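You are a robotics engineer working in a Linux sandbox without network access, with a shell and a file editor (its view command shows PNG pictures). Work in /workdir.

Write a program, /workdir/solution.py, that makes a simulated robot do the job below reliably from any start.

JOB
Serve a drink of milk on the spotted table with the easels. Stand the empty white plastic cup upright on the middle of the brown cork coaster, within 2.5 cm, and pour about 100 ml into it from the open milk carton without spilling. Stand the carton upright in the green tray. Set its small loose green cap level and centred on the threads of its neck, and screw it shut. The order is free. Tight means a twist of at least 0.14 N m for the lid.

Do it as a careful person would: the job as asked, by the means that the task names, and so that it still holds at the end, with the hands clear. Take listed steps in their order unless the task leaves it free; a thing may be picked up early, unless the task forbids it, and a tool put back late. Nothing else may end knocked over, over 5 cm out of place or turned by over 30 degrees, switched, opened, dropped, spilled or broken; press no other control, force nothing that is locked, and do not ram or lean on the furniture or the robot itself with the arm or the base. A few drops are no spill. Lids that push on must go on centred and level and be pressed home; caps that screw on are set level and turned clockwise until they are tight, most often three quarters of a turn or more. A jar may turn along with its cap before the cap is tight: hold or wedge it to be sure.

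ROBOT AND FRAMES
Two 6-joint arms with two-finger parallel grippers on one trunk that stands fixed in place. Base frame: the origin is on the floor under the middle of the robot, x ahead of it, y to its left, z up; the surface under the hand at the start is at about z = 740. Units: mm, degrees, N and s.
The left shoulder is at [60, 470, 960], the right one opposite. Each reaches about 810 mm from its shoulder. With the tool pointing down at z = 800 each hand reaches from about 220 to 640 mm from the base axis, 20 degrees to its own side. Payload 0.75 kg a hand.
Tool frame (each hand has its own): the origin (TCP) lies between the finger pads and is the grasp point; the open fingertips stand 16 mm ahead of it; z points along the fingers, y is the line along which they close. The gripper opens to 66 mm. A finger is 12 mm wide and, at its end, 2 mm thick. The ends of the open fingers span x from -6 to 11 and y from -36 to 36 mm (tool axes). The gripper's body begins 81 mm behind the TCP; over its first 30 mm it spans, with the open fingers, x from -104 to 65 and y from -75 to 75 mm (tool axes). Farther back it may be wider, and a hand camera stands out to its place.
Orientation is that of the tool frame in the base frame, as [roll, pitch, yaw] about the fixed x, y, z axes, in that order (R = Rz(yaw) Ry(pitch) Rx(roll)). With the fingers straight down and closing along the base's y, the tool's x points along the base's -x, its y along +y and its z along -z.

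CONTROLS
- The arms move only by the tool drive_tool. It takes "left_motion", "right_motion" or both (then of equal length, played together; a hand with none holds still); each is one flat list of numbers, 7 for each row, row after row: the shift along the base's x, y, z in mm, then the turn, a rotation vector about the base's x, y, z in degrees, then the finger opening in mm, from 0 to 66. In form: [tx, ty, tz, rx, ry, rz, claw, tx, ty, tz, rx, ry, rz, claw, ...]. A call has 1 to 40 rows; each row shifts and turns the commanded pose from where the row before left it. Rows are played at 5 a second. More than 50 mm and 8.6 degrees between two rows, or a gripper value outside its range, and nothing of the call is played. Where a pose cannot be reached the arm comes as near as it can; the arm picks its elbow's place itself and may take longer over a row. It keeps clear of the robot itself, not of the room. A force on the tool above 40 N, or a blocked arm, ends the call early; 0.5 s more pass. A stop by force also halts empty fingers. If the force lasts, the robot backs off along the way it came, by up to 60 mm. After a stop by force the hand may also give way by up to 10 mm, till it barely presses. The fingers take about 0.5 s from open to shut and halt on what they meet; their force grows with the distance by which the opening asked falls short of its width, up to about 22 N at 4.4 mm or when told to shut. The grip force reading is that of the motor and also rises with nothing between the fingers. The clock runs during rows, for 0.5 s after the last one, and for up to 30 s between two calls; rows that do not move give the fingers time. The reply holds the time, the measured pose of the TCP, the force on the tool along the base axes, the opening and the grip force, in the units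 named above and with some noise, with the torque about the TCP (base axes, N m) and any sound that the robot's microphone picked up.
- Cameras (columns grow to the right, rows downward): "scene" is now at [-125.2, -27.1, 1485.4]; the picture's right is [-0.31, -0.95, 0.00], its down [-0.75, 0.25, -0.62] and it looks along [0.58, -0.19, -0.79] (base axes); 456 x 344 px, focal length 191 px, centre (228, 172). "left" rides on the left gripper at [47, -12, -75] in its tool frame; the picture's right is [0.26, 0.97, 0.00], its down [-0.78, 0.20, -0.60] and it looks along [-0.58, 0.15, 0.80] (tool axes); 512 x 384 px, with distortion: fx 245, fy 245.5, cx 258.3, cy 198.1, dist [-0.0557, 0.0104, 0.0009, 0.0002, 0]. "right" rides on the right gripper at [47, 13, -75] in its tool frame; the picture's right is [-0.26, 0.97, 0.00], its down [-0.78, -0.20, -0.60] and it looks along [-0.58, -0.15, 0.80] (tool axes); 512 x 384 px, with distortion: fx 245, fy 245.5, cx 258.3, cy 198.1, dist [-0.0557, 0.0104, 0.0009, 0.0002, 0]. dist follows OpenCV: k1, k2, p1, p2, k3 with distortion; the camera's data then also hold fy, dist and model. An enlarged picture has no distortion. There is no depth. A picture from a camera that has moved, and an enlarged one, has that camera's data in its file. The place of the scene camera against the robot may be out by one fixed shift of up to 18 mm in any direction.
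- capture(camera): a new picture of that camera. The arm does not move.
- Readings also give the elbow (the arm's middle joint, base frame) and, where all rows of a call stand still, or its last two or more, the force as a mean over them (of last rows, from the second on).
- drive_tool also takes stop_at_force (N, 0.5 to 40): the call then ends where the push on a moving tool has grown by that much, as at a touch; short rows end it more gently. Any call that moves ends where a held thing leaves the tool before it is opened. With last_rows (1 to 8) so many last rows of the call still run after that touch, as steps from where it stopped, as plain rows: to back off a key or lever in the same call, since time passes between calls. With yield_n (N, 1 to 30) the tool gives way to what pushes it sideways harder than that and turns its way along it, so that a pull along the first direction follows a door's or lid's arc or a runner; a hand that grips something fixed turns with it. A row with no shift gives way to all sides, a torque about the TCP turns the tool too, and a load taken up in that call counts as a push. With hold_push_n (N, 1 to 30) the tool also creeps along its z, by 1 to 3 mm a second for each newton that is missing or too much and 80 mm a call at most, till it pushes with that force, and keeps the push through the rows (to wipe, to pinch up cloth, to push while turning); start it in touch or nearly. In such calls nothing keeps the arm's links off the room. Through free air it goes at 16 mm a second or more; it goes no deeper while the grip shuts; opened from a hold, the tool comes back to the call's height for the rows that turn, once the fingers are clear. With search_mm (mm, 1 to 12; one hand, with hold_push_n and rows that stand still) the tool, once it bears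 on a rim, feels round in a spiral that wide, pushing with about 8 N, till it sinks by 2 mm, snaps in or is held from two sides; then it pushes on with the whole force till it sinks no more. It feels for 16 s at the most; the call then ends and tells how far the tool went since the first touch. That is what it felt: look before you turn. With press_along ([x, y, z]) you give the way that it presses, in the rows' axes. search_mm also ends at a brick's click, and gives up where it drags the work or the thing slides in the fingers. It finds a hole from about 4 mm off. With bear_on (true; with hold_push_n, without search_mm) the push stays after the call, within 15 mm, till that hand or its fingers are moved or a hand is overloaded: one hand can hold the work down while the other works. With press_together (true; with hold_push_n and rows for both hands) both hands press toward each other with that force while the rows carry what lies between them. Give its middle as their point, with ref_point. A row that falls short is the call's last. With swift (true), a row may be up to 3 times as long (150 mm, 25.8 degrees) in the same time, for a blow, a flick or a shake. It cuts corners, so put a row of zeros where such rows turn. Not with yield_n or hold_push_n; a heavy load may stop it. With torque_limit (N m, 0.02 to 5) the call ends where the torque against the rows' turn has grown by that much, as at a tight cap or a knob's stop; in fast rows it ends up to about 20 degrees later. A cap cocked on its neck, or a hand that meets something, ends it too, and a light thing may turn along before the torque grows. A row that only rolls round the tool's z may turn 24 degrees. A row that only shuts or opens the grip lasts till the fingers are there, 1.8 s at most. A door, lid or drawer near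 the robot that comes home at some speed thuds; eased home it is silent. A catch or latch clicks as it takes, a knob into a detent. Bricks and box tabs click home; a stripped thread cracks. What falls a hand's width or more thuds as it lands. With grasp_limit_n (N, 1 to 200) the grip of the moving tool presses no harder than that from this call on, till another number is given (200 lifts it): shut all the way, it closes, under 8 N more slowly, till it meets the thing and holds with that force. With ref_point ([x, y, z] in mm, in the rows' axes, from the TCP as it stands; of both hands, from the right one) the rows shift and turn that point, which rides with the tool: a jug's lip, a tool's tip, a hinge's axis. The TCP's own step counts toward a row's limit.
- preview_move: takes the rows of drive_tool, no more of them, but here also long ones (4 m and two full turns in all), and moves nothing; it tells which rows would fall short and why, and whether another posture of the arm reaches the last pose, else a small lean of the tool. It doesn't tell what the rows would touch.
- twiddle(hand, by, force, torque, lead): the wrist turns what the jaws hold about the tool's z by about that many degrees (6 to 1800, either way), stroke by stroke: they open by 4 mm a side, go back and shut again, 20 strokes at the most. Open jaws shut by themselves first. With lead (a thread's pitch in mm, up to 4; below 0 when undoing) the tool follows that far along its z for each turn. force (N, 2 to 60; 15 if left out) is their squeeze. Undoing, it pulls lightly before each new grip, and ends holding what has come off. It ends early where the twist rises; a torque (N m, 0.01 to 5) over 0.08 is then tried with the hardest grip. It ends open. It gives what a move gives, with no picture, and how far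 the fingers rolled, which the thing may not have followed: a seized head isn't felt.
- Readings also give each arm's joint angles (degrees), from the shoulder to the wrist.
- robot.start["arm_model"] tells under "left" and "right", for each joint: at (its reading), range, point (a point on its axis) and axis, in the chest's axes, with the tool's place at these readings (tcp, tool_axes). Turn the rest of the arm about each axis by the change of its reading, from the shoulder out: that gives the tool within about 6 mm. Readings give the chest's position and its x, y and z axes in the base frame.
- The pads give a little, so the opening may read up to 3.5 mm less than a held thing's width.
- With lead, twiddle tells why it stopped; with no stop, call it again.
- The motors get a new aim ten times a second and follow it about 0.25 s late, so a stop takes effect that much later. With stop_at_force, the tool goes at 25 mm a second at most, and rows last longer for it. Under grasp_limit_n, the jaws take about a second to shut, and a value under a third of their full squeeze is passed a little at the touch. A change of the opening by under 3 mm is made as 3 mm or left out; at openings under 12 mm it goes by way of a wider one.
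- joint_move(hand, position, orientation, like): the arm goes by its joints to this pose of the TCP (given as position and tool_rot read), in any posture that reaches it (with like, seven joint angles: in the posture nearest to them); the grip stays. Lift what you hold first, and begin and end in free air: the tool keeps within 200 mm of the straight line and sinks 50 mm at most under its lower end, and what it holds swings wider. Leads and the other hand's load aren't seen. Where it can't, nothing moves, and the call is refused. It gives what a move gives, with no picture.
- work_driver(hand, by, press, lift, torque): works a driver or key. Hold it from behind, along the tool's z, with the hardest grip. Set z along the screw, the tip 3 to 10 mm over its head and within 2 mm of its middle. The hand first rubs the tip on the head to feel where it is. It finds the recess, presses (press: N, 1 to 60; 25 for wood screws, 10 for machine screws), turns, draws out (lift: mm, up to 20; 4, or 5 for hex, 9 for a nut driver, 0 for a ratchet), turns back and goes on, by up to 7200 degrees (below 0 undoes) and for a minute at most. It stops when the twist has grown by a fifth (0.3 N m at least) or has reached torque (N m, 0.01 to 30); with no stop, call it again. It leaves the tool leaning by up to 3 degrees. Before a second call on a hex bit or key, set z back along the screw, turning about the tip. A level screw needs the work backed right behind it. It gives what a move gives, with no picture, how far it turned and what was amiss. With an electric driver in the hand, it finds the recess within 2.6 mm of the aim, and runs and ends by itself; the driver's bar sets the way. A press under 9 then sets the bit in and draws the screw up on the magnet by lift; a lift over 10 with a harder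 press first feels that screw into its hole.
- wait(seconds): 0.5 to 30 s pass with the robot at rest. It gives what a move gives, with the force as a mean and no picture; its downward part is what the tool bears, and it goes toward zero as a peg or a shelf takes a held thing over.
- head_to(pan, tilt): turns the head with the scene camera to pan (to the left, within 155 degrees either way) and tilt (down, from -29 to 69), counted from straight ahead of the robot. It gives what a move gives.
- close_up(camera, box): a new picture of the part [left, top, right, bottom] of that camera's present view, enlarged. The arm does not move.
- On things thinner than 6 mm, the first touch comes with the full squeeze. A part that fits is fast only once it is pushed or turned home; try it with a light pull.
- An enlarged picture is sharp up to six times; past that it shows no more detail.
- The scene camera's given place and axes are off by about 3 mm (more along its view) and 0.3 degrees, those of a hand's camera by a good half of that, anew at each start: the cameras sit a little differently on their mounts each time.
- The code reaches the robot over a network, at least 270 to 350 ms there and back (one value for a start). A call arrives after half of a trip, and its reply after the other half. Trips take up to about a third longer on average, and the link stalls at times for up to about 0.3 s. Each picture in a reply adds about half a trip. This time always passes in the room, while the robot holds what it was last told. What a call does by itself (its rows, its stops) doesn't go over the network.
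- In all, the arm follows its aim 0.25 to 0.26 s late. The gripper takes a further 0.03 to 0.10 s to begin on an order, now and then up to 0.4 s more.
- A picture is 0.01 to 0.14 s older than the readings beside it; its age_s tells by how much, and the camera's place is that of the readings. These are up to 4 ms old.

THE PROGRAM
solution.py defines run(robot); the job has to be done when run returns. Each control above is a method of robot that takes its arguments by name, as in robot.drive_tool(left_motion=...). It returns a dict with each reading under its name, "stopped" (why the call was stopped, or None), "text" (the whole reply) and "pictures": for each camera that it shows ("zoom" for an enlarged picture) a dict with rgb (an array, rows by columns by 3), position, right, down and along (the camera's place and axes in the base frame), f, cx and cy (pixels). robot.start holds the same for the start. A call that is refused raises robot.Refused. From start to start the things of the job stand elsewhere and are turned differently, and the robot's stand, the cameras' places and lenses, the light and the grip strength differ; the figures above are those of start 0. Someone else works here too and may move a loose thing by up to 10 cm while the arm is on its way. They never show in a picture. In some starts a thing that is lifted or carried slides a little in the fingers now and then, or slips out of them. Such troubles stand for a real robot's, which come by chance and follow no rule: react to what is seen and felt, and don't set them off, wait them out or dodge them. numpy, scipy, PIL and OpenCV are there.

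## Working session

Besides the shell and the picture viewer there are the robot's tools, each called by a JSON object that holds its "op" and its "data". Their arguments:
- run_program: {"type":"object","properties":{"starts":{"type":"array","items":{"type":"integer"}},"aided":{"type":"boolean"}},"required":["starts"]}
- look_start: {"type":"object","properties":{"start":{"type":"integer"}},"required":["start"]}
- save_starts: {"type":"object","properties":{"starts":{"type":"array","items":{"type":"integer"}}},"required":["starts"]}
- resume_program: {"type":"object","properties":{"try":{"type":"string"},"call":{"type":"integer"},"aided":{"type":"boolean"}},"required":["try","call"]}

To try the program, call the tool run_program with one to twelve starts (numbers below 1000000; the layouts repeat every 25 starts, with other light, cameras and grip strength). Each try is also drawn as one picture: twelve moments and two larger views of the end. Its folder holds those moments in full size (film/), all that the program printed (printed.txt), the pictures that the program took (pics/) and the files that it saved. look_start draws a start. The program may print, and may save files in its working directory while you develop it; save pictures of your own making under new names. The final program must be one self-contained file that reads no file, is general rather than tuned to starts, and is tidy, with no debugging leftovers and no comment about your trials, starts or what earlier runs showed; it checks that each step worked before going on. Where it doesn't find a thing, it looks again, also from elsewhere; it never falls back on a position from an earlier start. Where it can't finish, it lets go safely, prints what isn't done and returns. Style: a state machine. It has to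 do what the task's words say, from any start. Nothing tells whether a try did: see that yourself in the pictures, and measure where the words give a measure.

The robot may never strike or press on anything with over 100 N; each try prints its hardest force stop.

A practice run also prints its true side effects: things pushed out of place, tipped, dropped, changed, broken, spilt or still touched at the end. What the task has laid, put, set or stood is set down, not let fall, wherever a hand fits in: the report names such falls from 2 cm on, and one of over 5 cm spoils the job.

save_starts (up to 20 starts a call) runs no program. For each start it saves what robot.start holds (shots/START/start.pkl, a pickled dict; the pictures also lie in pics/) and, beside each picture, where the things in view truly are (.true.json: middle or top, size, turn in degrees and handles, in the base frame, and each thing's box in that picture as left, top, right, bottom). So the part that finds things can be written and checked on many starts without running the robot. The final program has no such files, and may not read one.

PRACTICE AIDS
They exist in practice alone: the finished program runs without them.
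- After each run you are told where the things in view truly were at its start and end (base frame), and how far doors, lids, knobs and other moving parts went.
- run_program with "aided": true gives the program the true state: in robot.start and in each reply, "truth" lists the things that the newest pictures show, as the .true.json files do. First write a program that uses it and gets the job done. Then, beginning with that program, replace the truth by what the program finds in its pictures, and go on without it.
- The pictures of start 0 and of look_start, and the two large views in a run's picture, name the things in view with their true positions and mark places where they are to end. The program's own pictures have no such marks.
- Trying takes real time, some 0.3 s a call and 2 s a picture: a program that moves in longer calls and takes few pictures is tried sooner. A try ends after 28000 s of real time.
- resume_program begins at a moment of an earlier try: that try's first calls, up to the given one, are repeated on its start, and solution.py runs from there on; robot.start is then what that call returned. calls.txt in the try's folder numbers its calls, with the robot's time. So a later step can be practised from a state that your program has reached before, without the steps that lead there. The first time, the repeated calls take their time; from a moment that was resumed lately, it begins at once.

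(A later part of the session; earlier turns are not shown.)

```bash
cd /workdir; cat src/30_arm.py; cat exp/dev.py
```

```text
# ---------------------------------------------------------------- arms

class Chain:
    """Kinematics of one arm: waist, shoulder, elbow, forearm roll, wrist pitch, wrist roll."""

    def __init__(self, model, chest):
        points = np.array(model["point"], float)
        self.shoulder = points[1] + chest
        self.sense = np.sign(model["axis"][0][2])
        self.upper = length(points[3] - points[1])
        self.fore = length(points[5] - points[3])
        self.hand = length(model["tcp"] - points[5])
        upper = (points[3] - points[1]) @ about_z(self.sense * model["at"][0])
        self.crook = np.degrees(np.arctan2(upper[0], upper[2])) - model["at"][1]
        self.low, self.high = np.delete(np.array(model["range"], float), 2, 0).T

    def frames(self, q):
        """Elbow, wrist and tool pose."""
        waist = about_z(self.sense * q[0])
        elbow = self.shoulder + self.upper * waist @ about_y(q[1] + self.crook)[:, 2]
        fore = waist @ about_y(q[1] + q[2])
        wrist = elbow + self.fore * fore[:, 2]
        R = fore @ about_z(self.sense * q[3]) @ about_y(q[4]) @ about_z(self.sense * q[5])
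        return elbow, wrist, Pose(wrist + self.hand * R[:, 2], R)

    def tool(self, q):
        return self.frames(q)[2]

    def postures(self, pose):
        """The elbow-up joint angles for a tool pose, with the wrist either way round."""
        wrist = pose.p - self.hand * pose.R[:, 2] - self.shoulder
        span = length(wrist)
        if not abs(self.upper - self.fore) < span < self.upper + self.fore:
            return []
        lean = np.degrees(np.arctan2(length(wrist[:2]), wrist[2]))
        upper = lean - np.degrees(np.arccos((self.upper ** 2 + span ** 2 - self.fore ** 2) / (2 * self.upper * span)))
        fore = lean + np.degrees(np.arccos((self.fore ** 2 + span ** 2 - self.upper ** 2) / (2 * self.fore * span)))
        waist = heading_of(wrist)
        M = (about_z(waist) @ about_y(fore)).T @ pose.R
        pitch = np.degrees(np.arccos(np.clip(M[2, 2], -1, 1)))
        roll, spin = heading_of(M[:, 2]), heading_of((-M[2, 0], M[2, 1]))
        arm = [self.sense * waist, upper - self.crook, fore - upper + self.crook]
        return [np.array(arm + [wrap(self.sense * (roll + flip)), sign * pitch, wrap(self.sense * (spin + flip))])
                for flip, sign in ((0, 1), (180, -1))]

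    def solve(self, pose, near):
        options = [near + wrap(q - near) for q in self.postures(pose)]
        return min(options, key=lambda q: np.abs(q - near).sum()) if options else None


class Arm:
    """One arm, moved in true table coordinates.

    `error` holds what the readings lack (six joint offsets and a shift of the base), and is
    filtered from the cloth as the hand's camera sees it. `slack` and `PLAY` describe how far
    each soft joint trails its command, so that commands can lead by as much.
    """

    PLAY = np.array([0.2, 1.05, 0.5, 0.2, 0.25, 0.2])
    MARGIN = np.array([5.0, 5.0, 40.0, 5.0, 5.0, 5.0])
    FINGER = np.array([[3, 2, 11, 5], [2, 5, 0, 9], [0, 9, -18, 15], [-12, 14, -42, 17], [12, 14, -42, 17]], float)
    BODY = np.array([[x, y, -88, 22] for x in (-10, 10) for y in (-57, -28, 0, 28, 57)]
                    + [[52, -10, -84, 15], [52, 10, -84, 15], [35, 0, -98, 16], [-48, 0, -122, 18], [-72, 0, -116, 26],
                       [-91, 0, -112, 26], [0, 0, -128, 40], [0, 0, -165, 42], [0, 0, -200, 45]], float)

    def __init__(self, robot, side):
        self.robot, self.side = robot, side
        self.chain = Chain(robot.start["arm_model"][side], np.array(robot.start["chest position"], float))
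        self.error = np.zeros(9)
        self.spread = np.diag(np.array([1.1, 0.5, 0.6, 2.2, 1.6, 2.5, 15.0, 15.0, 3.0]) ** 2)
        self.slack = self.unloaded_slack = self.lead = np.zeros(6)
        self.read(robot.start)
        self.command = self.read_pose
        view = View(robot.start["pictures"][side])
        self.mount = self.given_mount = self.read_pose.inverse() @ view.pose
        fingers, share = FINGERS.fit(Pose(), [view.placed(self.mount)], (3, 3, 3, 0, 0, 0), (5, 3, 2, 1, 1))
        if share > 0.4:
            self.mount = self.mount.shifted(-fingers.p)
        self.sighted_at = None
        self.claw, self.strength = 66.0, 12.4
        self.load = self.exit = None
        self.held_back = False

    def read(self, reply):
        side = self.side
        self.read_pose = Pose(reply[side + "_position"],
                              Rotation.from_euler("xyz", reply[side + "_tool_rot"], degrees=True).as_matrix())
        coarse = np.delete(np.array(reply[side + "_joint angles"], float), 2)
        fine = self.chain.solve(self.read_pose, coarse)
        self.read_q = coarse if fine is None else np.clip(fine, coarse - 0.06, coarse + 0.06)
        self.opening = reply[side + "_opening"]
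        self.twist = -np.dot(reply[side + "_ft_torque"], self.read_pose.R[:, 2])
        self.time = reply["t"]

    @property
    def q(self):
        return self.read_q + self.error[:6]

    @property
    def pose(self):
        return self.tool(self.q)

    @property
    def carried(self):
        return self.pose @ self.load.hold.inverse()

    @property
    def slide(self):
        """How far the load has slid down in the fingers."""
        return self.load.hold.p[2] - self.load.grasp.tool.p[2]

    @property
    def slipping(self):
        return self.slide > self.load.grasp.give

    @property
    def holds(self):
        return self.load is not None and self.load.grasp.holds(self.opening)

    def learn(self, pose):
        """Takes the load to lie at this pose, unless that differs by no more than a fit's noise."""
        if length(self.carried.gap(pose)) > 1.8:
            self.load = self.load._replace(hold=pose.inverse() @ self.pose)

    def tool(self, q):
        return self.chain.tool(q).shifted(self.error[6:])

    def sag(self, q):
        """By how much the command has to lead each joint against the arm's weight."""
        elbow, _, tool = self.chain.frames(q)
        outward = about_z(self.chain.sense * q[0])[:, 0]
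        return self.slack + [0, -0.0028 * (tool.p - self.chain.shoulder) @ outward, -0.0012 * (tool.p - elbow) @ outward, 0, 0, 0]

    def balls(self, q, opening):
        """The arm as balls (x, y, z, radius): the fingers' come first."""
        elbow, wrist, tool = self.chain.frames(q)
        hand = np.r_[self.FINGER + (0, opening / 2, 0, 0), (self.FINGER + (0, opening / 2, 0, 0)) * (1, -1, 1, 1), self.BODY]
        parts = np.linspace(0, 0.85, 6)[:, None]
        links = np.r_[elbow + parts * (wrist - elbow), elbow + parts[1:4] * (self.chain.shoulder - elbow)]
        return np.c_[np.r_[tool.apply(hand[:, :3]), links] + self.error[6:], np.r_[hand[:, 3], [40.0] * len(links)]]

    def hulls(self):
        """The fingers, the hand's parts and the links as they stand, each as the corners of a convex body."""
        balls = self.balls(self.q, self.opening)
        corners = balls[:, None, :3] + balls[:, None, 3:] * np.r_[np.eye(3), -np.eye(3)]
        return [part.reshape(-1, 3) for part in np.split(corners, (5, 10, 23, 26, 29, 35))]

    def ease(self, path):
        """How many degrees the postures stay from the joints' limits and from a straight wrist."""
        path = np.atleast_2d(path)
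        return min((path - self.chain.low - self.MARGIN).min(), (self.chain.high - 5 - path).min(), abs(path[:, 4]).min() - 8)

    def burden(self, q):
        """The shoulder's torque in N m with the carton in the hand."""
        elbow, wrist, tool = self.chain.frames(q)
        reaches = (np.array([elbow, wrist, tool.p]) - self.chain.shoulder) @ about_z(self.chain.sense * q[0])[:, 0]
        return reaches @ (8.5, 8.5, 10.0) / 1000

    def reserve(self, path, lifted=True):
        """How easily the arm takes the carton along a path, on the scale of `Room.merit`.

        The shoulder raises only so much, and a stretched arm that draws in takes its own friction for a blow.
        """
        merits = [np.inf]
        for a, b in zip(path, path[1:]):
            rising, folding = b[1] < a[1] - 0.1, b[2] > a[2] + 0.1
            merits.append(2 * (a[2] - (56 if rising and folding else 46)))
            if rising and lifted:
                merits.append(4 + 20 * (self.strength - self.burden(a)))
        return min(merits)

    def postures(self, pose):
        return [q for q in self.chain.postures(pose.shifted(-self.error[6:])) if self.ease(q) > 0]

    def line(self, q, *poses, step=12.0):
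        """Joint path from q along straight lines through the poses; None if the arm can't follow."""
        path = [q]
        for goal in poses:
            start = self.tool(path[-1])
            gap = start.gap(goal)
            count = int(max(length(gap[:3]) / step, length(gap[3:]) / (step / 3))) + 1
            for part in np.arange(1, count + 1) / count:
                q = self.chain.solve(start.towards(goal, part).shifted(-self.error[6:]), path[-1])
                if q is None or self.ease(q) < -3 or np.abs(q - path[-1]).max() > 1.6 * step:
                    return None
                path.append(q)
        return path

    # ---- sight

    def view(self, picture):
        """A hand picture, placed by the corrected readings."""
        view = View(picture)
        fresh = self.chain.solve(view.pose @ self.given_mount.inverse(), self.read_q)
        if fresh is not None and np.abs(fresh - self.read_q).max() < 1.0:
            self.read_q = fresh
        return view.placed(self.pose @ self.mount)

    def sight(self, picture, cloth):
        """Corrects the readings by the cloth in a picture of the hand's camera; tells whether it could."""
        located = cloth.locate([self.view(picture)], *((6.0, 50.0) if self.sighted_at is None else (1.5, 14.0)))
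        return located is not None and self.correct(*located)

    def correct(self, camera, spread):
        """Takes in the camera's true pose, unless it is far from what the readings allow."""
        known = self.spread
        if self.sighted_at is not None:
            moved = min(1.0, 0.15 + np.abs(self.read_q - self.sighted_at).max() / 25)
            known = known + np.diag((moved * np.array([0.2, 0.15, 0.15, 0.1, 0.15, 0.1, 0.8, 0.8, 0.8])) ** 2)
        before, H = self.error, np.zeros((6, 9))
        for _ in range(3):
            seen = self.pose @ self.mount
            H[:3, 6:] = np.eye(3)
            for i in range(6):
                H[:, i] = seen.gap(self.tool(self.q + 0.1 * np.eye(6)[i]) @ self.mount) / 0.1
            weight = np.linalg.inv(H @ known @ H.T + spread + np.diag([0.03] * 3 + [0.003] * 3))
            miss = seen.gap(camera) + H @ (self.error - before)
            self.error = before + known @ H.T @ weight @ miss
        if miss @ weight @ miss > 60:
            self.error = before
            return False
        self.spread = known - known @ H.T @ weight @ H @ known
        self.sighted_at = self.read_q
        return True

    def align(self, shift):
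        """Corrects the readings by a shift that a known thing shows."""
        self.error = self.error + np.r_[np.zeros(6), shift]
        self.spread[6:, 6:] += np.outer(shift, shift)

    # ---- motion

    def play_rows(self, rows, **options):
        reply = self.robot.drive_tool(**{self.side + "_motion": [float(x) for row in rows for x in row]}, **options)
        return self.take_reply(reply)

    def take_reply(self, reply):
        """After a stop, the robot's own aim is where the tool stands."""
        self.read(reply)
        self.held_back = "out of reach" in reply["text"]
        if reply["stopped"]:
            self.command, self.lead = self.read_pose, np.zeros(6)
            raise Stopped(reply["stopped"])

    def drive(self, joints, sharp=6.0, free=True):
        """Plays one row for each set of true joint angles, leading each joint through its friction.

        In free air the lead is dropped at the end, lest the joints creep on, and what they fall short by is learned.
        """
        aims, last, lead = [], self.q, self.lead
        for q in joints:
            lead = np.clip(lead + sharp * (q - last), -self.PLAY, self.PLAY)
            aims.append(q - self.error[:6] + self.sag(q) + lead)
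            last = q
        aims += [aims[-1]] * 2 + [aims[-1] - lead] * free
        poses = [self.command] + [self.chain.tool(aim) for aim in aims]
        rows = []
        for a, b in zip(poses, poses[1:]):
            step = a.gap(b)
            count = int(max(length(step[:3]) / 48, length(step[3:]) / 8.4)) + 1
            rows += [[*step / count, self.claw]] * count
        for first in range(0, len(rows), 40):
            self.play_rows(rows[first:first + 40])
        self.command, self.lead = poses[-1], lead * (not free)
        if self.held_back:
            self.command, self.lead = self.chain.tool(self.read_q + self.sag(self.q)), np.zeros(6)
        if free and np.abs(last - self.q).max() > 6:
            raise Trouble("the arm has not got to where it was sent")
        if free and not self.held_back:
            short = (last - self.q) * (np.abs(lead) > 0.9 * self.PLAY)
            self.slack = np.clip(self.slack + short - 0.5 * np.clip(short, -0.5, 0.5), -3, 3)
            self.unloaded_slack = self.unloaded_slack if self.load else self.slack

    def jump(self, q):
        """Goes by the joints to a posture in free air."""
        aim = q - self.error[:6] + self.sag(q)
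        pose = self.chain.tool(aim)
        self.take_reply(self.robot.joint_move(
            hand=self.side, position=pose.p.tolist(), like=np.insert(aim, 2, 0.0).tolist(),
            orientation=Rotation.from_matrix(pose.R).as_euler("xyz", degrees=True).tolist()))
        self.command, self.lead = pose, np.zeros(6)

    def follow(self, path, speed=1.0, free=True):
        """Follows a joint path, starting and ending gently. Speed 1 is about 150 mm/s."""
        path = np.array([self.q, *path[1:]])
        poses = [self.tool(q) for q in path]
        gaps = np.array([a.gap(b) for a, b in zip(poses, poses[1:])])
        cost = np.max([length(gaps[:, :3]) / 30, length(gaps[:, 3:]) / 6, np.abs(np.diff(path, axis=0)).max(1) / 9], 0)
        along = np.r_[0, np.cumsum(cost / speed + 1e-6)]
        legs = np.linspace(0, along[-1], int(along[-1] / 30) + 2)
        for start, end in zip(legs, legs[1:]):
            count = int(end - start + min(5, 3 * np.sqrt(end - start))) + 1
            pace = np.minimum(np.minimum(np.arange(count), np.arange(count)[::-1]) + 1, 5)
            times = start + (end - start) * np.cumsum(pace) / pace.sum()
            self.drive(np.transpose([np.interp(times, along, joint) for joint in path.T]), free=free)

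    def go(self, *poses, speed=1.0, within=None, free=True):
        """Takes the tool along straight lines through the poses."""
        path = self.line(self.q, *poses)
        if path is None:
            raise Trouble("the arm can't follow that way")
        self.follow(path, speed, free)
        if within:
            self.settle(poses[-1], within)

    def settle(self, goal, within, tries=6):
        """Nudges the joints through their friction until the tool stands at the goal."""
        for attempt in range(tries):
            gap = self.pose.gap(goal)
            q = self.chain.solve(goal.shifted(-self.error[6:]), self.q)
            if q is None or self.held_back or max(length(gap[:3]), length(gap[3:])) < within * (1 + 0.1 * attempt):
                return
            self.drive([np.where(np.abs(q - self.q) > (0.06, 0.06, 0.08, 0.15, 0.15, 0.4), q, self.q)], sharp=1e3)

    def relax(self):
        """Takes the command back to where the tool stands, so that it neither bears nor presses."""
        self.lead, self.slack = np.zeros(6), self.unloaded_slack
        self.drive([self.q], free=False)

    def lower(self, distance, beyond):
        """Goes down until the hand or its load bears on something; tells whether it does."""
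        start = self.pose
        for depth in distance + beyond * np.arange(1, 4):
            self.go(start.shifted(-depth * UP), speed=0.25, free=False)
            if depth - (start.p[2] - self.pose.p[2]) > 0.6 * beyond:
                return True
        return False

    def roll(self, angle):
        """Turns the tool about its own axis, and nothing else."""
        count = int(abs(angle) / 8) + 1
        step = self.command.R[:, 2] * angle / count
        self.play_rows([[0, 0, 0, *step, self.claw]] * count + [[0] * 6 + [self.claw]] * 2)
        self.command = self.command.turned(count * step)

    def grip(self, opening, force=200):
        self.claw = opening
        self.play_rows([[0] * 6 + [opening]] * 3, grasp_limit_n=force)


import pickle as _pickle, time as _time, traceback as _tb, io as _io, base64 as _b64, zlib as _z, sys as _sys
np.set_printoptions(precision=1,suppress=True,linewidth=220)
NAMES=dict(carton='long life milk carton',cup='plastic cup',coaster='cork coaster back',tray='finished work tray',cap='lid')
_dbg=None; _R=None; RESUME=None
def D(*a):
    if _dbg: print(f'[{_R.n} {_R.last["t"]:.0f}]',*a,file=_dbg,flush=True)
class Logged:
    def __init__(s,robot):
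        s._r=robot; s.start=robot.start; s.Refused=robot.Refused; s.log=[('start',robot.start)]; s.last=robot.start; s.n=0; s.tag=''; s.truth={}
        s._truth(robot.start)
    def _truth(s,r):
        for t in r.get('truth',[]):
            o=s.truth.get(t['name']); s.truth[t['name']]=t
            if o and t.get('centre') and t['name'] in NAMES.values() and length(np.array(o['centre'])-t['centre'])>4:
                held=[NAMES[a.load.grasp.kind.name] for a in s.job.arms if a.load] if hasattr(s,'job') else []
                if t['name'] not in held: D('   TRUTH MOVED',t['name'],o['centre'],'->',t['centre'],t['yaw'],t.get('tilt'))
    def __getattr__(s,name):
        if name=='job': raise AttributeError
        def call(**k):
            r=getattr(s._r,name)(**k); s.n+=1; s._truth(r)
            if 'left_position' in r: s.last=r
            s.log.append((name,s.tag,k,r,None if 'left_position' in r else {a:b for a,b in s.last.items() if a!='pictures'}))
            if r.get('stopped'): D('   STOP',r['stopped'])
            if 'out of reach' in r.get('text','') and name!='preview_move': D('   TROUBLE-SHORT',[l for l in r['text'].splitlines() if 'out of reach' in l][0][55:])
            for key in r:
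                if 'sound' in key or 'heard' in key: D('   SOUND',key,r[key])
            return r
        return call
    def save(s): _pickle.dump(s.log,open('log.pkl','wb'))
def _globals():
    G={id(v):k for k,v in globals().items() if isinstance(v,(type,Shape))}
    for k in ('TOP_GRASPS','SIDE_GRASPS','RIM_GRASPS','CAP_GRASPS'):
        for i,g in enumerate(globals()[k]): G[id(g)]=f'{k}[{i}]'
    return G
def checkpoint(robot,name,obj):
    G=_globals()
    class P(_pickle.Pickler):
        def persistent_id(s,o): return 'ROBOT' if o is robot else G.get(id(o))
    P(open(f'cp_{robot.n}_{name}.pkl','wb')).dump((robot.n,name,obj))
def restore(robot):
    class U(_pickle.Unpickler):
        def persistent_load(s,k): return robot if k=='ROBOT' else eval(k)
    robot.n,name,obj=U(_io.BytesIO(_z.decompress(_b64.b64decode(RESUME)))).load(); return name,obj
def tr(kind):
    t=_R.truth.get(NAMES[kind.name]); return t and (t['centre'],t['yaw'],t.get('tilt'))
def _patch():
    import functools
    def wrap_(cls,name,after=None,before=None):
        f=getattr(cls,name)
        @functools.wraps(f)
        def g(*a,**k):
            b=before and before(*a,**k); r=f(*a,**k)
            if after: after(r,b,*a,**k)
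            return r
        setattr(cls,name,g)
    G=_globals()
    def st(name):
        def before(job):
            _R.tag=name; D('==',name,'cpu',round(_time.process_time()))
            if name not in('begin','choose'): checkpoint(_R,name,job)
        wrap_(Job,name,None,before)
    STATES='begin survey recover stage_carton store_carton set_carton take_cup set_cup take_carton pour stand_carton take_cap seat_cap screw_cap let_go wind_up'.split()
    for n in STATES: st(n)
    def fit(r,b,sh,pose,views,*a,**k):
        c=_sys._getframe(2).f_code.co_name
        if c in('search','__init__'): return
        if c=='refit': c=_sys._getframe(3).f_code.co_name
        if c in('check_load','check_carton'):
            c=c[6:10]+_R.tag[:3]
            if _R.tag=='pour' and _sys._getframe(2).f_code.co_name=='refit': return
        _R.log.append(('cmd','fit',G.get(id(sh)),(_R.n,c,pose.p,pose.R,r[0].p,r[0].R,[(v.pose.p,v.pose.R) for v in views],r[1],k.get('hiders',()))))
        kind=sh if isinstance(sh,Kind) else CARTON
        D('  fit',G.get(id(sh)),c,f'sh {r[1]:.2f} d',pose.gap(r[0]),'mid',r[0].apply([0,0,(NECK_TOP if kind is CARTON else 2*kind.half[2])/2]),round(r[0].yaw),round(r[0].tilt),'true',tr(kind))
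    wrap_(Shape,'fit',fit)
    wrap_(Kind,'search',lambda r,b,k,*a,**kw:D('  search',k.name,r and (r[0].p,round(r[1],2))))
    wrap_(Arm,'sight',lambda r,b,arm,*a:D('  sight',arm.side,r,b.gap(arm.pose)),lambda arm,*a:arm.pose)
    wrap_(Arm,'go',lambda r,b,arm,*p,**k:D('  go',arm.side[0],p[-1].p,'gap',arm.pose.gap(p[-1]),'calls',_R.n-b,'open',arm.opening,'F',np.array(_R.last[arm.side+'_ft_force'])),lambda *a,**k:_R.n)
    wrap_(Arm,'grip',lambda r,b,arm,*a:D('  grip',arm.side[0],a,arm.opening,_R.last[arm.side+'_grip_force'],'moved',b.gap(arm.pose)[:3]),lambda arm,*a:arm.pose)
    wrap_(Arm,'roll',lambda r,b,arm,a,**k:D('  roll',round(a),'q5',round(arm.read_q[5]),'twist',round(arm.twist,2),'open',arm.opening,arm.pose.p,tr(CAP),tr(CARTON)))
    wrap_(Arm,'relax',lambda r,b,arm:D('  relax',b.gap(arm.pose)),lambda arm:arm.pose)
    wrap_(Arm,'jump',lambda r,b,arm,q:D('  jump',arm.side[0],b,'->',q),lambda arm,q:arm.q)
    wrap_(Hands,'take',None,lambda j,p:D('  pick',p.arm.side,G.get(id(p.grasp)),'yaw',round(p.pose.yaw),'merit',round(p.merit),p.at))
    wrap_(Hands,'carry',None,lambda j,arm,c:D('  carry merit',round(c.merit),'SLIDE'*len(c.slide),[p.p for p in c.slide+c.poses],'q',arm.q,'burden',round(arm.burden(arm.q),1)))
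    wrap_(Shape,'refit',lambda r,b,sh,pose,*a:_R.tag=='pour' and D(f'  refit {r[1]:.2f}',pose.local(r[0].apply(192*UP))-192*UP))
    wrap_(Arm,'learn',lambda r,b,arm,p:b is not arm.load and D('  LEARN',(arm.load.hold.inverse()@b.hold).apply([0,0,0])*0+b.hold.p-arm.load.hold.p,b.hold.gap(arm.load.hold)[3:]),lambda arm,p:arm.load)
    wrap_(Arm,'align',lambda r,b,arm,s:D('  ALIGN',s))
    wrap_(Hands,'check_hold',lambda r,b,j,arm:D('  LOAD',arm.load.grasp.kind.name,'slide',round(arm.slide,1),'SLID'*bool(arm.slide>0.6*arm.load.grasp.give),'tilt',round(arm.carried.tilt),arm.carried.apply([0,0,(NECK_TOP if arm.load.grasp.kind is CARTON else 2*arm.load.grasp.kind.half[2])/2]),tr(arm.load.grasp.kind)))
    wrap_(Hands,'set_down',lambda r,b,j,arm,g:D('  set',arm.carried.p-g.p,tr(arm.load.grasp.kind)))
    wrap_(Job,'fill',lambda r,b,j,p:print(f'pour h{p.heading} s{p.side} m{p.merit:.0f}'),lambda j,p:D('  pour',p))
    def tilt(r,b,j,p,t,**k):
        c=j.right.carried; _R.log.append(('cmd','pour',_R.last['t'],(c.p,c.R,j.at[CUP].p,r))); D('  TILT',round(t,1),round(c.tilt,1),'ml',round(r,1))
    wrap_(Job,'tilt_to',tilt)
    wrap_(Job,'measure_cap',lambda r,b,j:D('  MISS',r,'hold',j.left.load.hold.inverse().p))
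    wrap_(Room,'put_easel',lambda r,b,room,*a:(D('  easel',np.array(a)),_R.log.append(('cmd','scene',None,(_R.job.scene.pose.p,_R.job.scene.pose.R)))))
    def tinit(self,*a): Exception.__init__(self,*a); D('!! TROUBLE',*a)
    Trouble.__init__=tinit
    wrap_(Job,'recover',None,None)
    def guard(name):
        f=getattr(Job,name)
        @functools.wraps(f)
        def g(*a,**k):
            try: return f(*a,**k)
            except (Trouble,_R.Refused): raise
            except Exception: D('!! TROUBLE BUG',_tb.format_exc()); raise
        setattr(Job,name,g)
    for n in STATES+['choose']: guard(n)
    wrap_(Eyes,'in_sight',lambda r,b,j,k:r<0.95 and D('  in_sight',k.name,round(r,2)))
def main(robot):
    if RESUME:
        name,job=restore(robot); robot.job=job; job.begin,b=getattr(job,name),job.begin; job.work()
    else: robot.job=Job(robot); robot.job.work()
def run(robot):
    global _dbg,_R
    _R=robot=Logged(robot); _dbg=open('debug.txt','w'); _patch()
    try: main(robot)
    finally: robot.save(); print('calls',robot.n,'t',robot.last['t'],'cpu',round(_time.process_time()))
```

```bash
cd /workdir; cat src/25_things.py
```

```text
# ---------------------------------------------------------------- finding things

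def logs(rgb):
    return np.log(rgb + 8.0)


def green(rgb):
    light = logs(rgb)
    return np.clip((light[..., 1] - np.maximum(light[..., 0], light[..., 2])) / 0.3, 0, 1)


def pale(rgb):
    return 1 - green(rgb)


def brown(rgb):
    light = logs(rgb)
    return np.clip((light[..., 0] - light[..., 2] - 0.38) / 0.3, 0, 1) * (rgb[..., 0] > rgb[..., 1])


def black(rgb):
    return -rgb.max(-1) / 150


def silhouette(corners, view, pose):
    """Points along the outline of a convex body, in its own frame, and the outward normals across the sight lines."""
    hull = cv2.convexHull(view.project(pose.apply(corners)).astype(np.float32), returnPoints=False)[:, 0]
    points, tangents = [], []
    for start, end in zip(corners[hull], corners[np.roll(hull, -1)]):
        count = int(length(end - start) / 2.5) + 1
        points.append(start + (np.arange(count) + 0.5)[:, None] / count * (end - start))
        tangents.append(np.tile(end - start, (count, 1)))
    points = np.concatenate(points)
    return points, unit(np.cross(np.concatenate(tangents) @ pose.R.T, pose.apply(points) - view.pose.p))


def trace(view, points, normals, shade, reach):
    """How far out the edge lies across each outline point, how strong it is, and whether that place is in view.

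    The edge is the steepest change of colour near to where `shade` falls; with no shade, anywhere.
    """
    pixel = np.mean(length(points - view.pose.p)) / view.focal[0]
    reach = max(reach, 1.5 * pixel)
    step = max(pixel / 2, reach / 20)
    offsets = step * np.arange(-int(reach / step) - 4, int(reach / step) + 5)
    pixels = view.project(points[:, None] + offsets[:, None] * normals[:, None])
    colour = cv2.GaussianBlur(view.sample(pixels), (5, 3), 1.0, sigmaY=0.7)
    steep = strength = length(colour[:, :-4] - colour[:, 4:]) / 45
    if shade is not None:
        strength = ndimage.maximum_filter1d(shade(colour[:, :-4]) - shade(colour[:, 4:]), 7, axis=1)
        steep = steep * np.maximum(strength, 0)
    offsets, rows = offsets[2:-2], np.arange(len(points))
    peak = 1 + np.argmax((steep * np.exp(-0.5 * (offsets / reach) ** 2))[:, 1:-1], 1)
    before, at, after = (steep[rows, peak + i] for i in (-1, 0, 1))
    finer = np.clip(0.5 * (after - before) / np.maximum(2 * at - before - after, 1e-6), -1, 1)
    return offsets[peak] + step * finer, strength[rows, peak], view.shows(pixels).all(1) & ((colour.max(2).min(1) > 38) | (shade is black))


def hidden(view, points, hiders):
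    """Which points lie behind any of the convex bodies that are given by their corners."""
    pixels = view.project(points)
    behind = np.zeros(pixels.shape[:-1], bool)
    for corners in hiders:
        hull = cv2.convexHull(view.project(corners).astype(np.float32))[:, 0]
        edges = np.roll(hull, -1, 0) - hull
        inward = np.c_[-edges[:, 1], edges[:, 0]]
        behind |= np.all(pixels @ inward.T > np.sum(hull * inward, 1), -1)
    return behind


def plan_view(views, z, hiders=(), step=2.0):
    """The work area at one level, seen from above: colours, their points, and where anything is known."""
    maps = [view.from_above((160, -520), (760, 520), z, step) for view in views]
    colour, points, known = np.zeros_like(maps[0][0]), maps[0][1], np.zeros_like(maps[0][2])
    for view, (part, _, covered) in zip(views, maps):
        covered = covered & ~hidden(view, points, hiders)
        colour[covered] = part[covered]
        known |= covered
    return colour, points, known


class Shape:
    """A thing's convex parts, each with the shade that tells it from what lies round it."""

    def __init__(self, *parts):
        self.parts = parts

    def fit(self, pose, views, doubt=(5, 5, 0, 0, 0, 5), reaches=(6, 4, 2.5, 1.5, 1.5), hiders=()):
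        """The pose at which the outlines lie on the pictures' edges, and the share of them that does.

        `doubt` tells how far the given pose may be out, along and about its own axes.
        """
        start, share = pose, 0.0
        axes = np.kron(np.eye(2), pose.R)
        stiffness = axes @ np.diag(1 / np.maximum(np.array(doubt, float), 1e-3) ** 2) @ axes.T
        for reach in reaches:
            rows, misses, grains, total, visible = [], [], [], 0, 0
            for view in views:
                for corners, shade in self.parts:
                    points, normals = silhouette(corners, view, pose)
                    points = pose.apply(points)
                    miss, strength, shown = trace(view, points, normals, shade, reach)
                    shown &= ~hidden(view, points, hiders)
                    good = shown & (strength > 0.15)
                    rows.append(np.c_[normals, np.radians(np.cross(points - pose.p, normals))][good])
                    misses.append(miss[good])
                    grains.append(np.maximum(length(points[good] - view.pose.p) / view.focal[0], 1.0))
                    total, visible = total + len(points), visible + shown.sum()
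            rows, misses, grains = map(np.concatenate, (rows, misses, grains))
            change = np.zeros(6)
            for _ in range(6):
                weights = 1 / (1 + ((misses - rows @ change) / (0.35 * reach * grains)) ** 2) ** 2
                change = np.linalg.solve(rows.T * weights @ rows + stiffness,
                                         rows.T * weights @ misses + stiffness @ pose.gap(start))
            pose = pose.shifted(change[:3]).turned(change[3:])
            share = np.sum(np.abs(misses - rows @ change) < 0.8 * grains) / max(visible, 0.7 * total)
        return pose, share

    def refit(self, pose, view, doubt, hiders=()):
        """Fits a held thing, which may have slid in the fingers: downward or, if it is tipped over, either way."""
        fits = []
        for slide in (0, 6, 13, 20, 29) if pose.tilt < 85 else (0, 6, -7, 13, -14, 20):
            fitted, share = self.fit(pose @ Pose(-slide * UP), [view], doubt, hiders=hiders)
            fits.append((share - 0.1 * (slide != 0), fitted, share))
            if share > 0.6:
                break
        return max(fits, key=lambda fit: fit[0])[1:]


class Kind(Shape):
    """A thing that stands on the table: its outlines, its box, and its look from above at one level."""

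    def __init__(self, name, parts, size, level, round_=False, hole=0.0):
        super().__init__(*parts)
        self.name, self.level, self.round, self.hole = name, level, round_, hole
        self.half = np.array(size, float) / 2

    def corners(self, pose, margin=0.0):
        half_x, half_y, half_z = self.half + margin
        if self.round:
            return pose.apply(np.r_[circle(half_x, 2 * half_z - margin, 16), circle(0.7 * half_x, 0, 16)])
        return pose.apply(np.r_[rectangle(half_x, half_y), rectangle(half_x, half_y, 2 * half_z - margin)])

    def scores(self, colour, known, yaw):
        """How well the plan view, at each place, has the thing's colour inside its outline and not outside."""
        reach = int(length(self.half[:2]) / 2) + 8
        x, y = np.moveaxis(2.0 * np.moveaxis(np.mgrid[-reach:reach + 1, -reach:reach + 1], 0, -1) @ about_z(yaw)[:2, :2], -1, 0)
        radius = np.hypot(x, y)
        out = radius - self.half[0] if self.round else np.maximum(abs(x) - self.half[0], abs(y) - self.half[1])
        shade = self.parts[0][1]
        if shade is None:
            return rim_scores(colour, known, abs(out) < 1.5, np.arctan2(y, x))
        zones = [((out < -1) & (radius >= 1.4 * self.hole), 1.0), ((out > 3) & (out < 13), -1.0), (radius < self.hole, -0.6)]
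        zones = [(zone, weight) for zone, weight in zones if zone.any()]
        kernel = sum(weight * zone / zone.sum() for zone, weight in zones) / sum(abs(weight) for _, weight in zones)
        return cv2.filter2D((2 * shade(colour) - 1) * known, -1, kernel, borderType=cv2.BORDER_CONSTANT)

    def search(self, views, hiders, possible):
        """The best fitting pose at the `possible` places in the views and the share of its outline that is seen, or None."""
        colour, points, known = plan_view(views, TABLE + self.level, hiders)
        yaws = [0] if self.round else np.arange(0, 180, 7.5)
        scores = np.array([self.scores(colour, known, yaw) for yaw in yaws])
        best, found = scores.max(0) * possible(points), []
        for _ in range(3):
            row, col = np.unravel_index(np.argmax(best), best.shape)
            if best[row, col] < 0.3:
                break
            guess = standing(*points[row, col, :2], TABLE, yaws[np.argmax(scores[:, row, col])])
            showing = [view for view in views if view.shows(view.project(points[row, col]), -30)]
            pose, share = self.fit(guess, showing, hiders=hiders)
            found.append((best[row, col] + share, pose, share))
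            best[max(row - 10, 0):row + 11, max(col - 10, 0):col + 11] = 0
        return max(found, key=lambda option: option[0])[1:] if found else None


def rim_scores(colour, known, ring, angles):
    """How well the plan view's edges, at each place, run along a ring."""
    light = cv2.GaussianBlur(logs(colour), (0, 0), 0.7)
    slope = cv2.Sobel(light, -1, 0, 1) + 1j * cv2.Sobel(light, -1, 1, 0)
    edge = (slope ** 2).sum(-1) / ((abs(slope) ** 2).sum(-1) + 0.02) * cv2.erode(known.astype(np.uint8), disc(2))
    return sum(cv2.filter2D(part, -1, ring * wave(2 * angles) / ring.sum(), borderType=cv2.BORDER_CONSTANT)
               for part, wave in ((edge.real.astype(np.float32), np.cos), (edge.imag.astype(np.float32), np.sin)))


FLAP_TIP, CARTON_TOP, NECK_TOP, NECK_RADIUS, LIP_RADIUS = 163.5, 192.0, 203.5, 10.7, 9.25
CUP_HEIGHT, CUP_RADIUS, CUP_FOOT = 83.0, 35.0, 22.8
CAP_HEIGHT, TRAY_FLOOR, COASTER_HEIGHT = 11.0, 4.0, 4.0

NECK = np.r_[circle(16.2, CARTON_TOP + 0.8), circle(NECK_RADIUS, NECK_TOP)]
CARTON = Kind("carton", [(rectangle(44.7, 29.2, CARTON_TOP), green), (NECK, pale)], (90, 61, CARTON_TOP), CARTON_TOP, hole=13.0)
CUP = Kind("cup", [(circle(CUP_RADIUS, CUP_HEIGHT), None), (np.r_[circle(CUP_RADIUS, CUP_HEIGHT), circle(CUP_FOOT)], None)],
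           (70, 70, CUP_HEIGHT), CUP_HEIGHT, round_=True)
COASTER = Kind("coaster", [(np.r_[rectangle(44.7, 44.7), rectangle(44.7, 44.7, COASTER_HEIGHT)], brown)], (90, 90, 4), 3.0)
TRAY = Kind("tray", [(np.r_[rectangle(100, 80), rectangle(100, 80, 25)], green)], (204, 160, 25), 13.0)
CAP = Kind("cap", [(np.r_[circle(13.7, 0.7), circle(13.4, 8.5), circle(12.3, CAP_HEIGHT - 0.5)], green)], (28, 28, CAP_HEIGHT), 6.0, round_=True)
KINDS = CARTON, CUP, TRAY, COASTER, CAP
CARTON_BODY = Shape((np.r_[rectangle(44.7, 29.5, 5), rectangle(44.7, 29.5, CARTON_TOP)], None))
FINGERS = Shape(*[(np.array([[-1.7, 33.1, 16], [8.7, 33.1, 16], [11.5, 46.5, -4], [-8.5, 34.9, -4]]) * (1, side, 1), black)
                  for side in (1, -1)])


def flap_shift(view, carton):
    """How far below its place the tip of the green flap shows on the carton's near, narrow face, if that is plain."""
    heights = np.arange(65.0, CARTON_TOP)
    pixels = view.project(carton.apply([[(-45.5, y, z) for y in range(-5, 6)] for z in heights]))
    flap = ndimage.binary_opening(((green(view.sample(pixels)) > 0.5) & view.shows(pixels)).any(1), np.ones(4))
    shift = FLAP_TIP - heights[np.argmax(flap)]
    return shift if flap.any() and shift > 6 else 0.0


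def shows_cap(view, carton):
    """Whether the green cap, not the white neck, tops the carton."""
    return green(view.sample(view.project(carton.apply([circle(radius, NECK_TOP + 1) for radius in (4, 8)])))).mean() > 0.35


def find_platform(view):
    """How far forward the robot's plain platform reaches."""
    colour, points, _ = view.from_above((148, 20), (205, 320), PLATFORM, 1.0)
    light = np.median(logs(colour), 1)
    changes = length(light[4:] - light[:-4]) > 0.1
    return points[np.argmax(changes) + 4, 0, 0] if changes.any() else points[-1, 0, 0]


def find_easels(views, hiders=()):
    """The front and the two ends of each easel's ledge, as (x, least y, most y)."""
    colour, points, known = plan_view(views, TABLE + 35, hiders)
    known &= (colour.max(-1) > 75) | (green(colour) > 0.5)
    wood = ((brown(colour) > 0.4) & known).astype(np.uint8)
    wood = cv2.morphologyEx(wood, cv2.MORPH_CLOSE, np.ones((1, 5), np.uint8))
    bars = cv2.morphologyEx(wood, cv2.MORPH_OPEN, np.ones((3, 70), np.uint8))
    count, labels = cv2.connectedComponents(bars)
    ledges = []
    for label in range(1, count):
        front = np.argmax((labels == label).any(1))
        band = (labels[front:front + 12] == label).any(0)
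        runs, _ = ndimage.label(band | ~known[front:front + 12].any(0))
        ends = points[front, np.isin(runs, runs[band]), 1][[0, -1]]
        ledges.append((points[front, 0, 0], *ends))
    return [(x, low, high) for x, low, high in ledges
            if not any(other[0] < x and other[1] < (low + high) / 2 < other[2] for other in ledges)]
```

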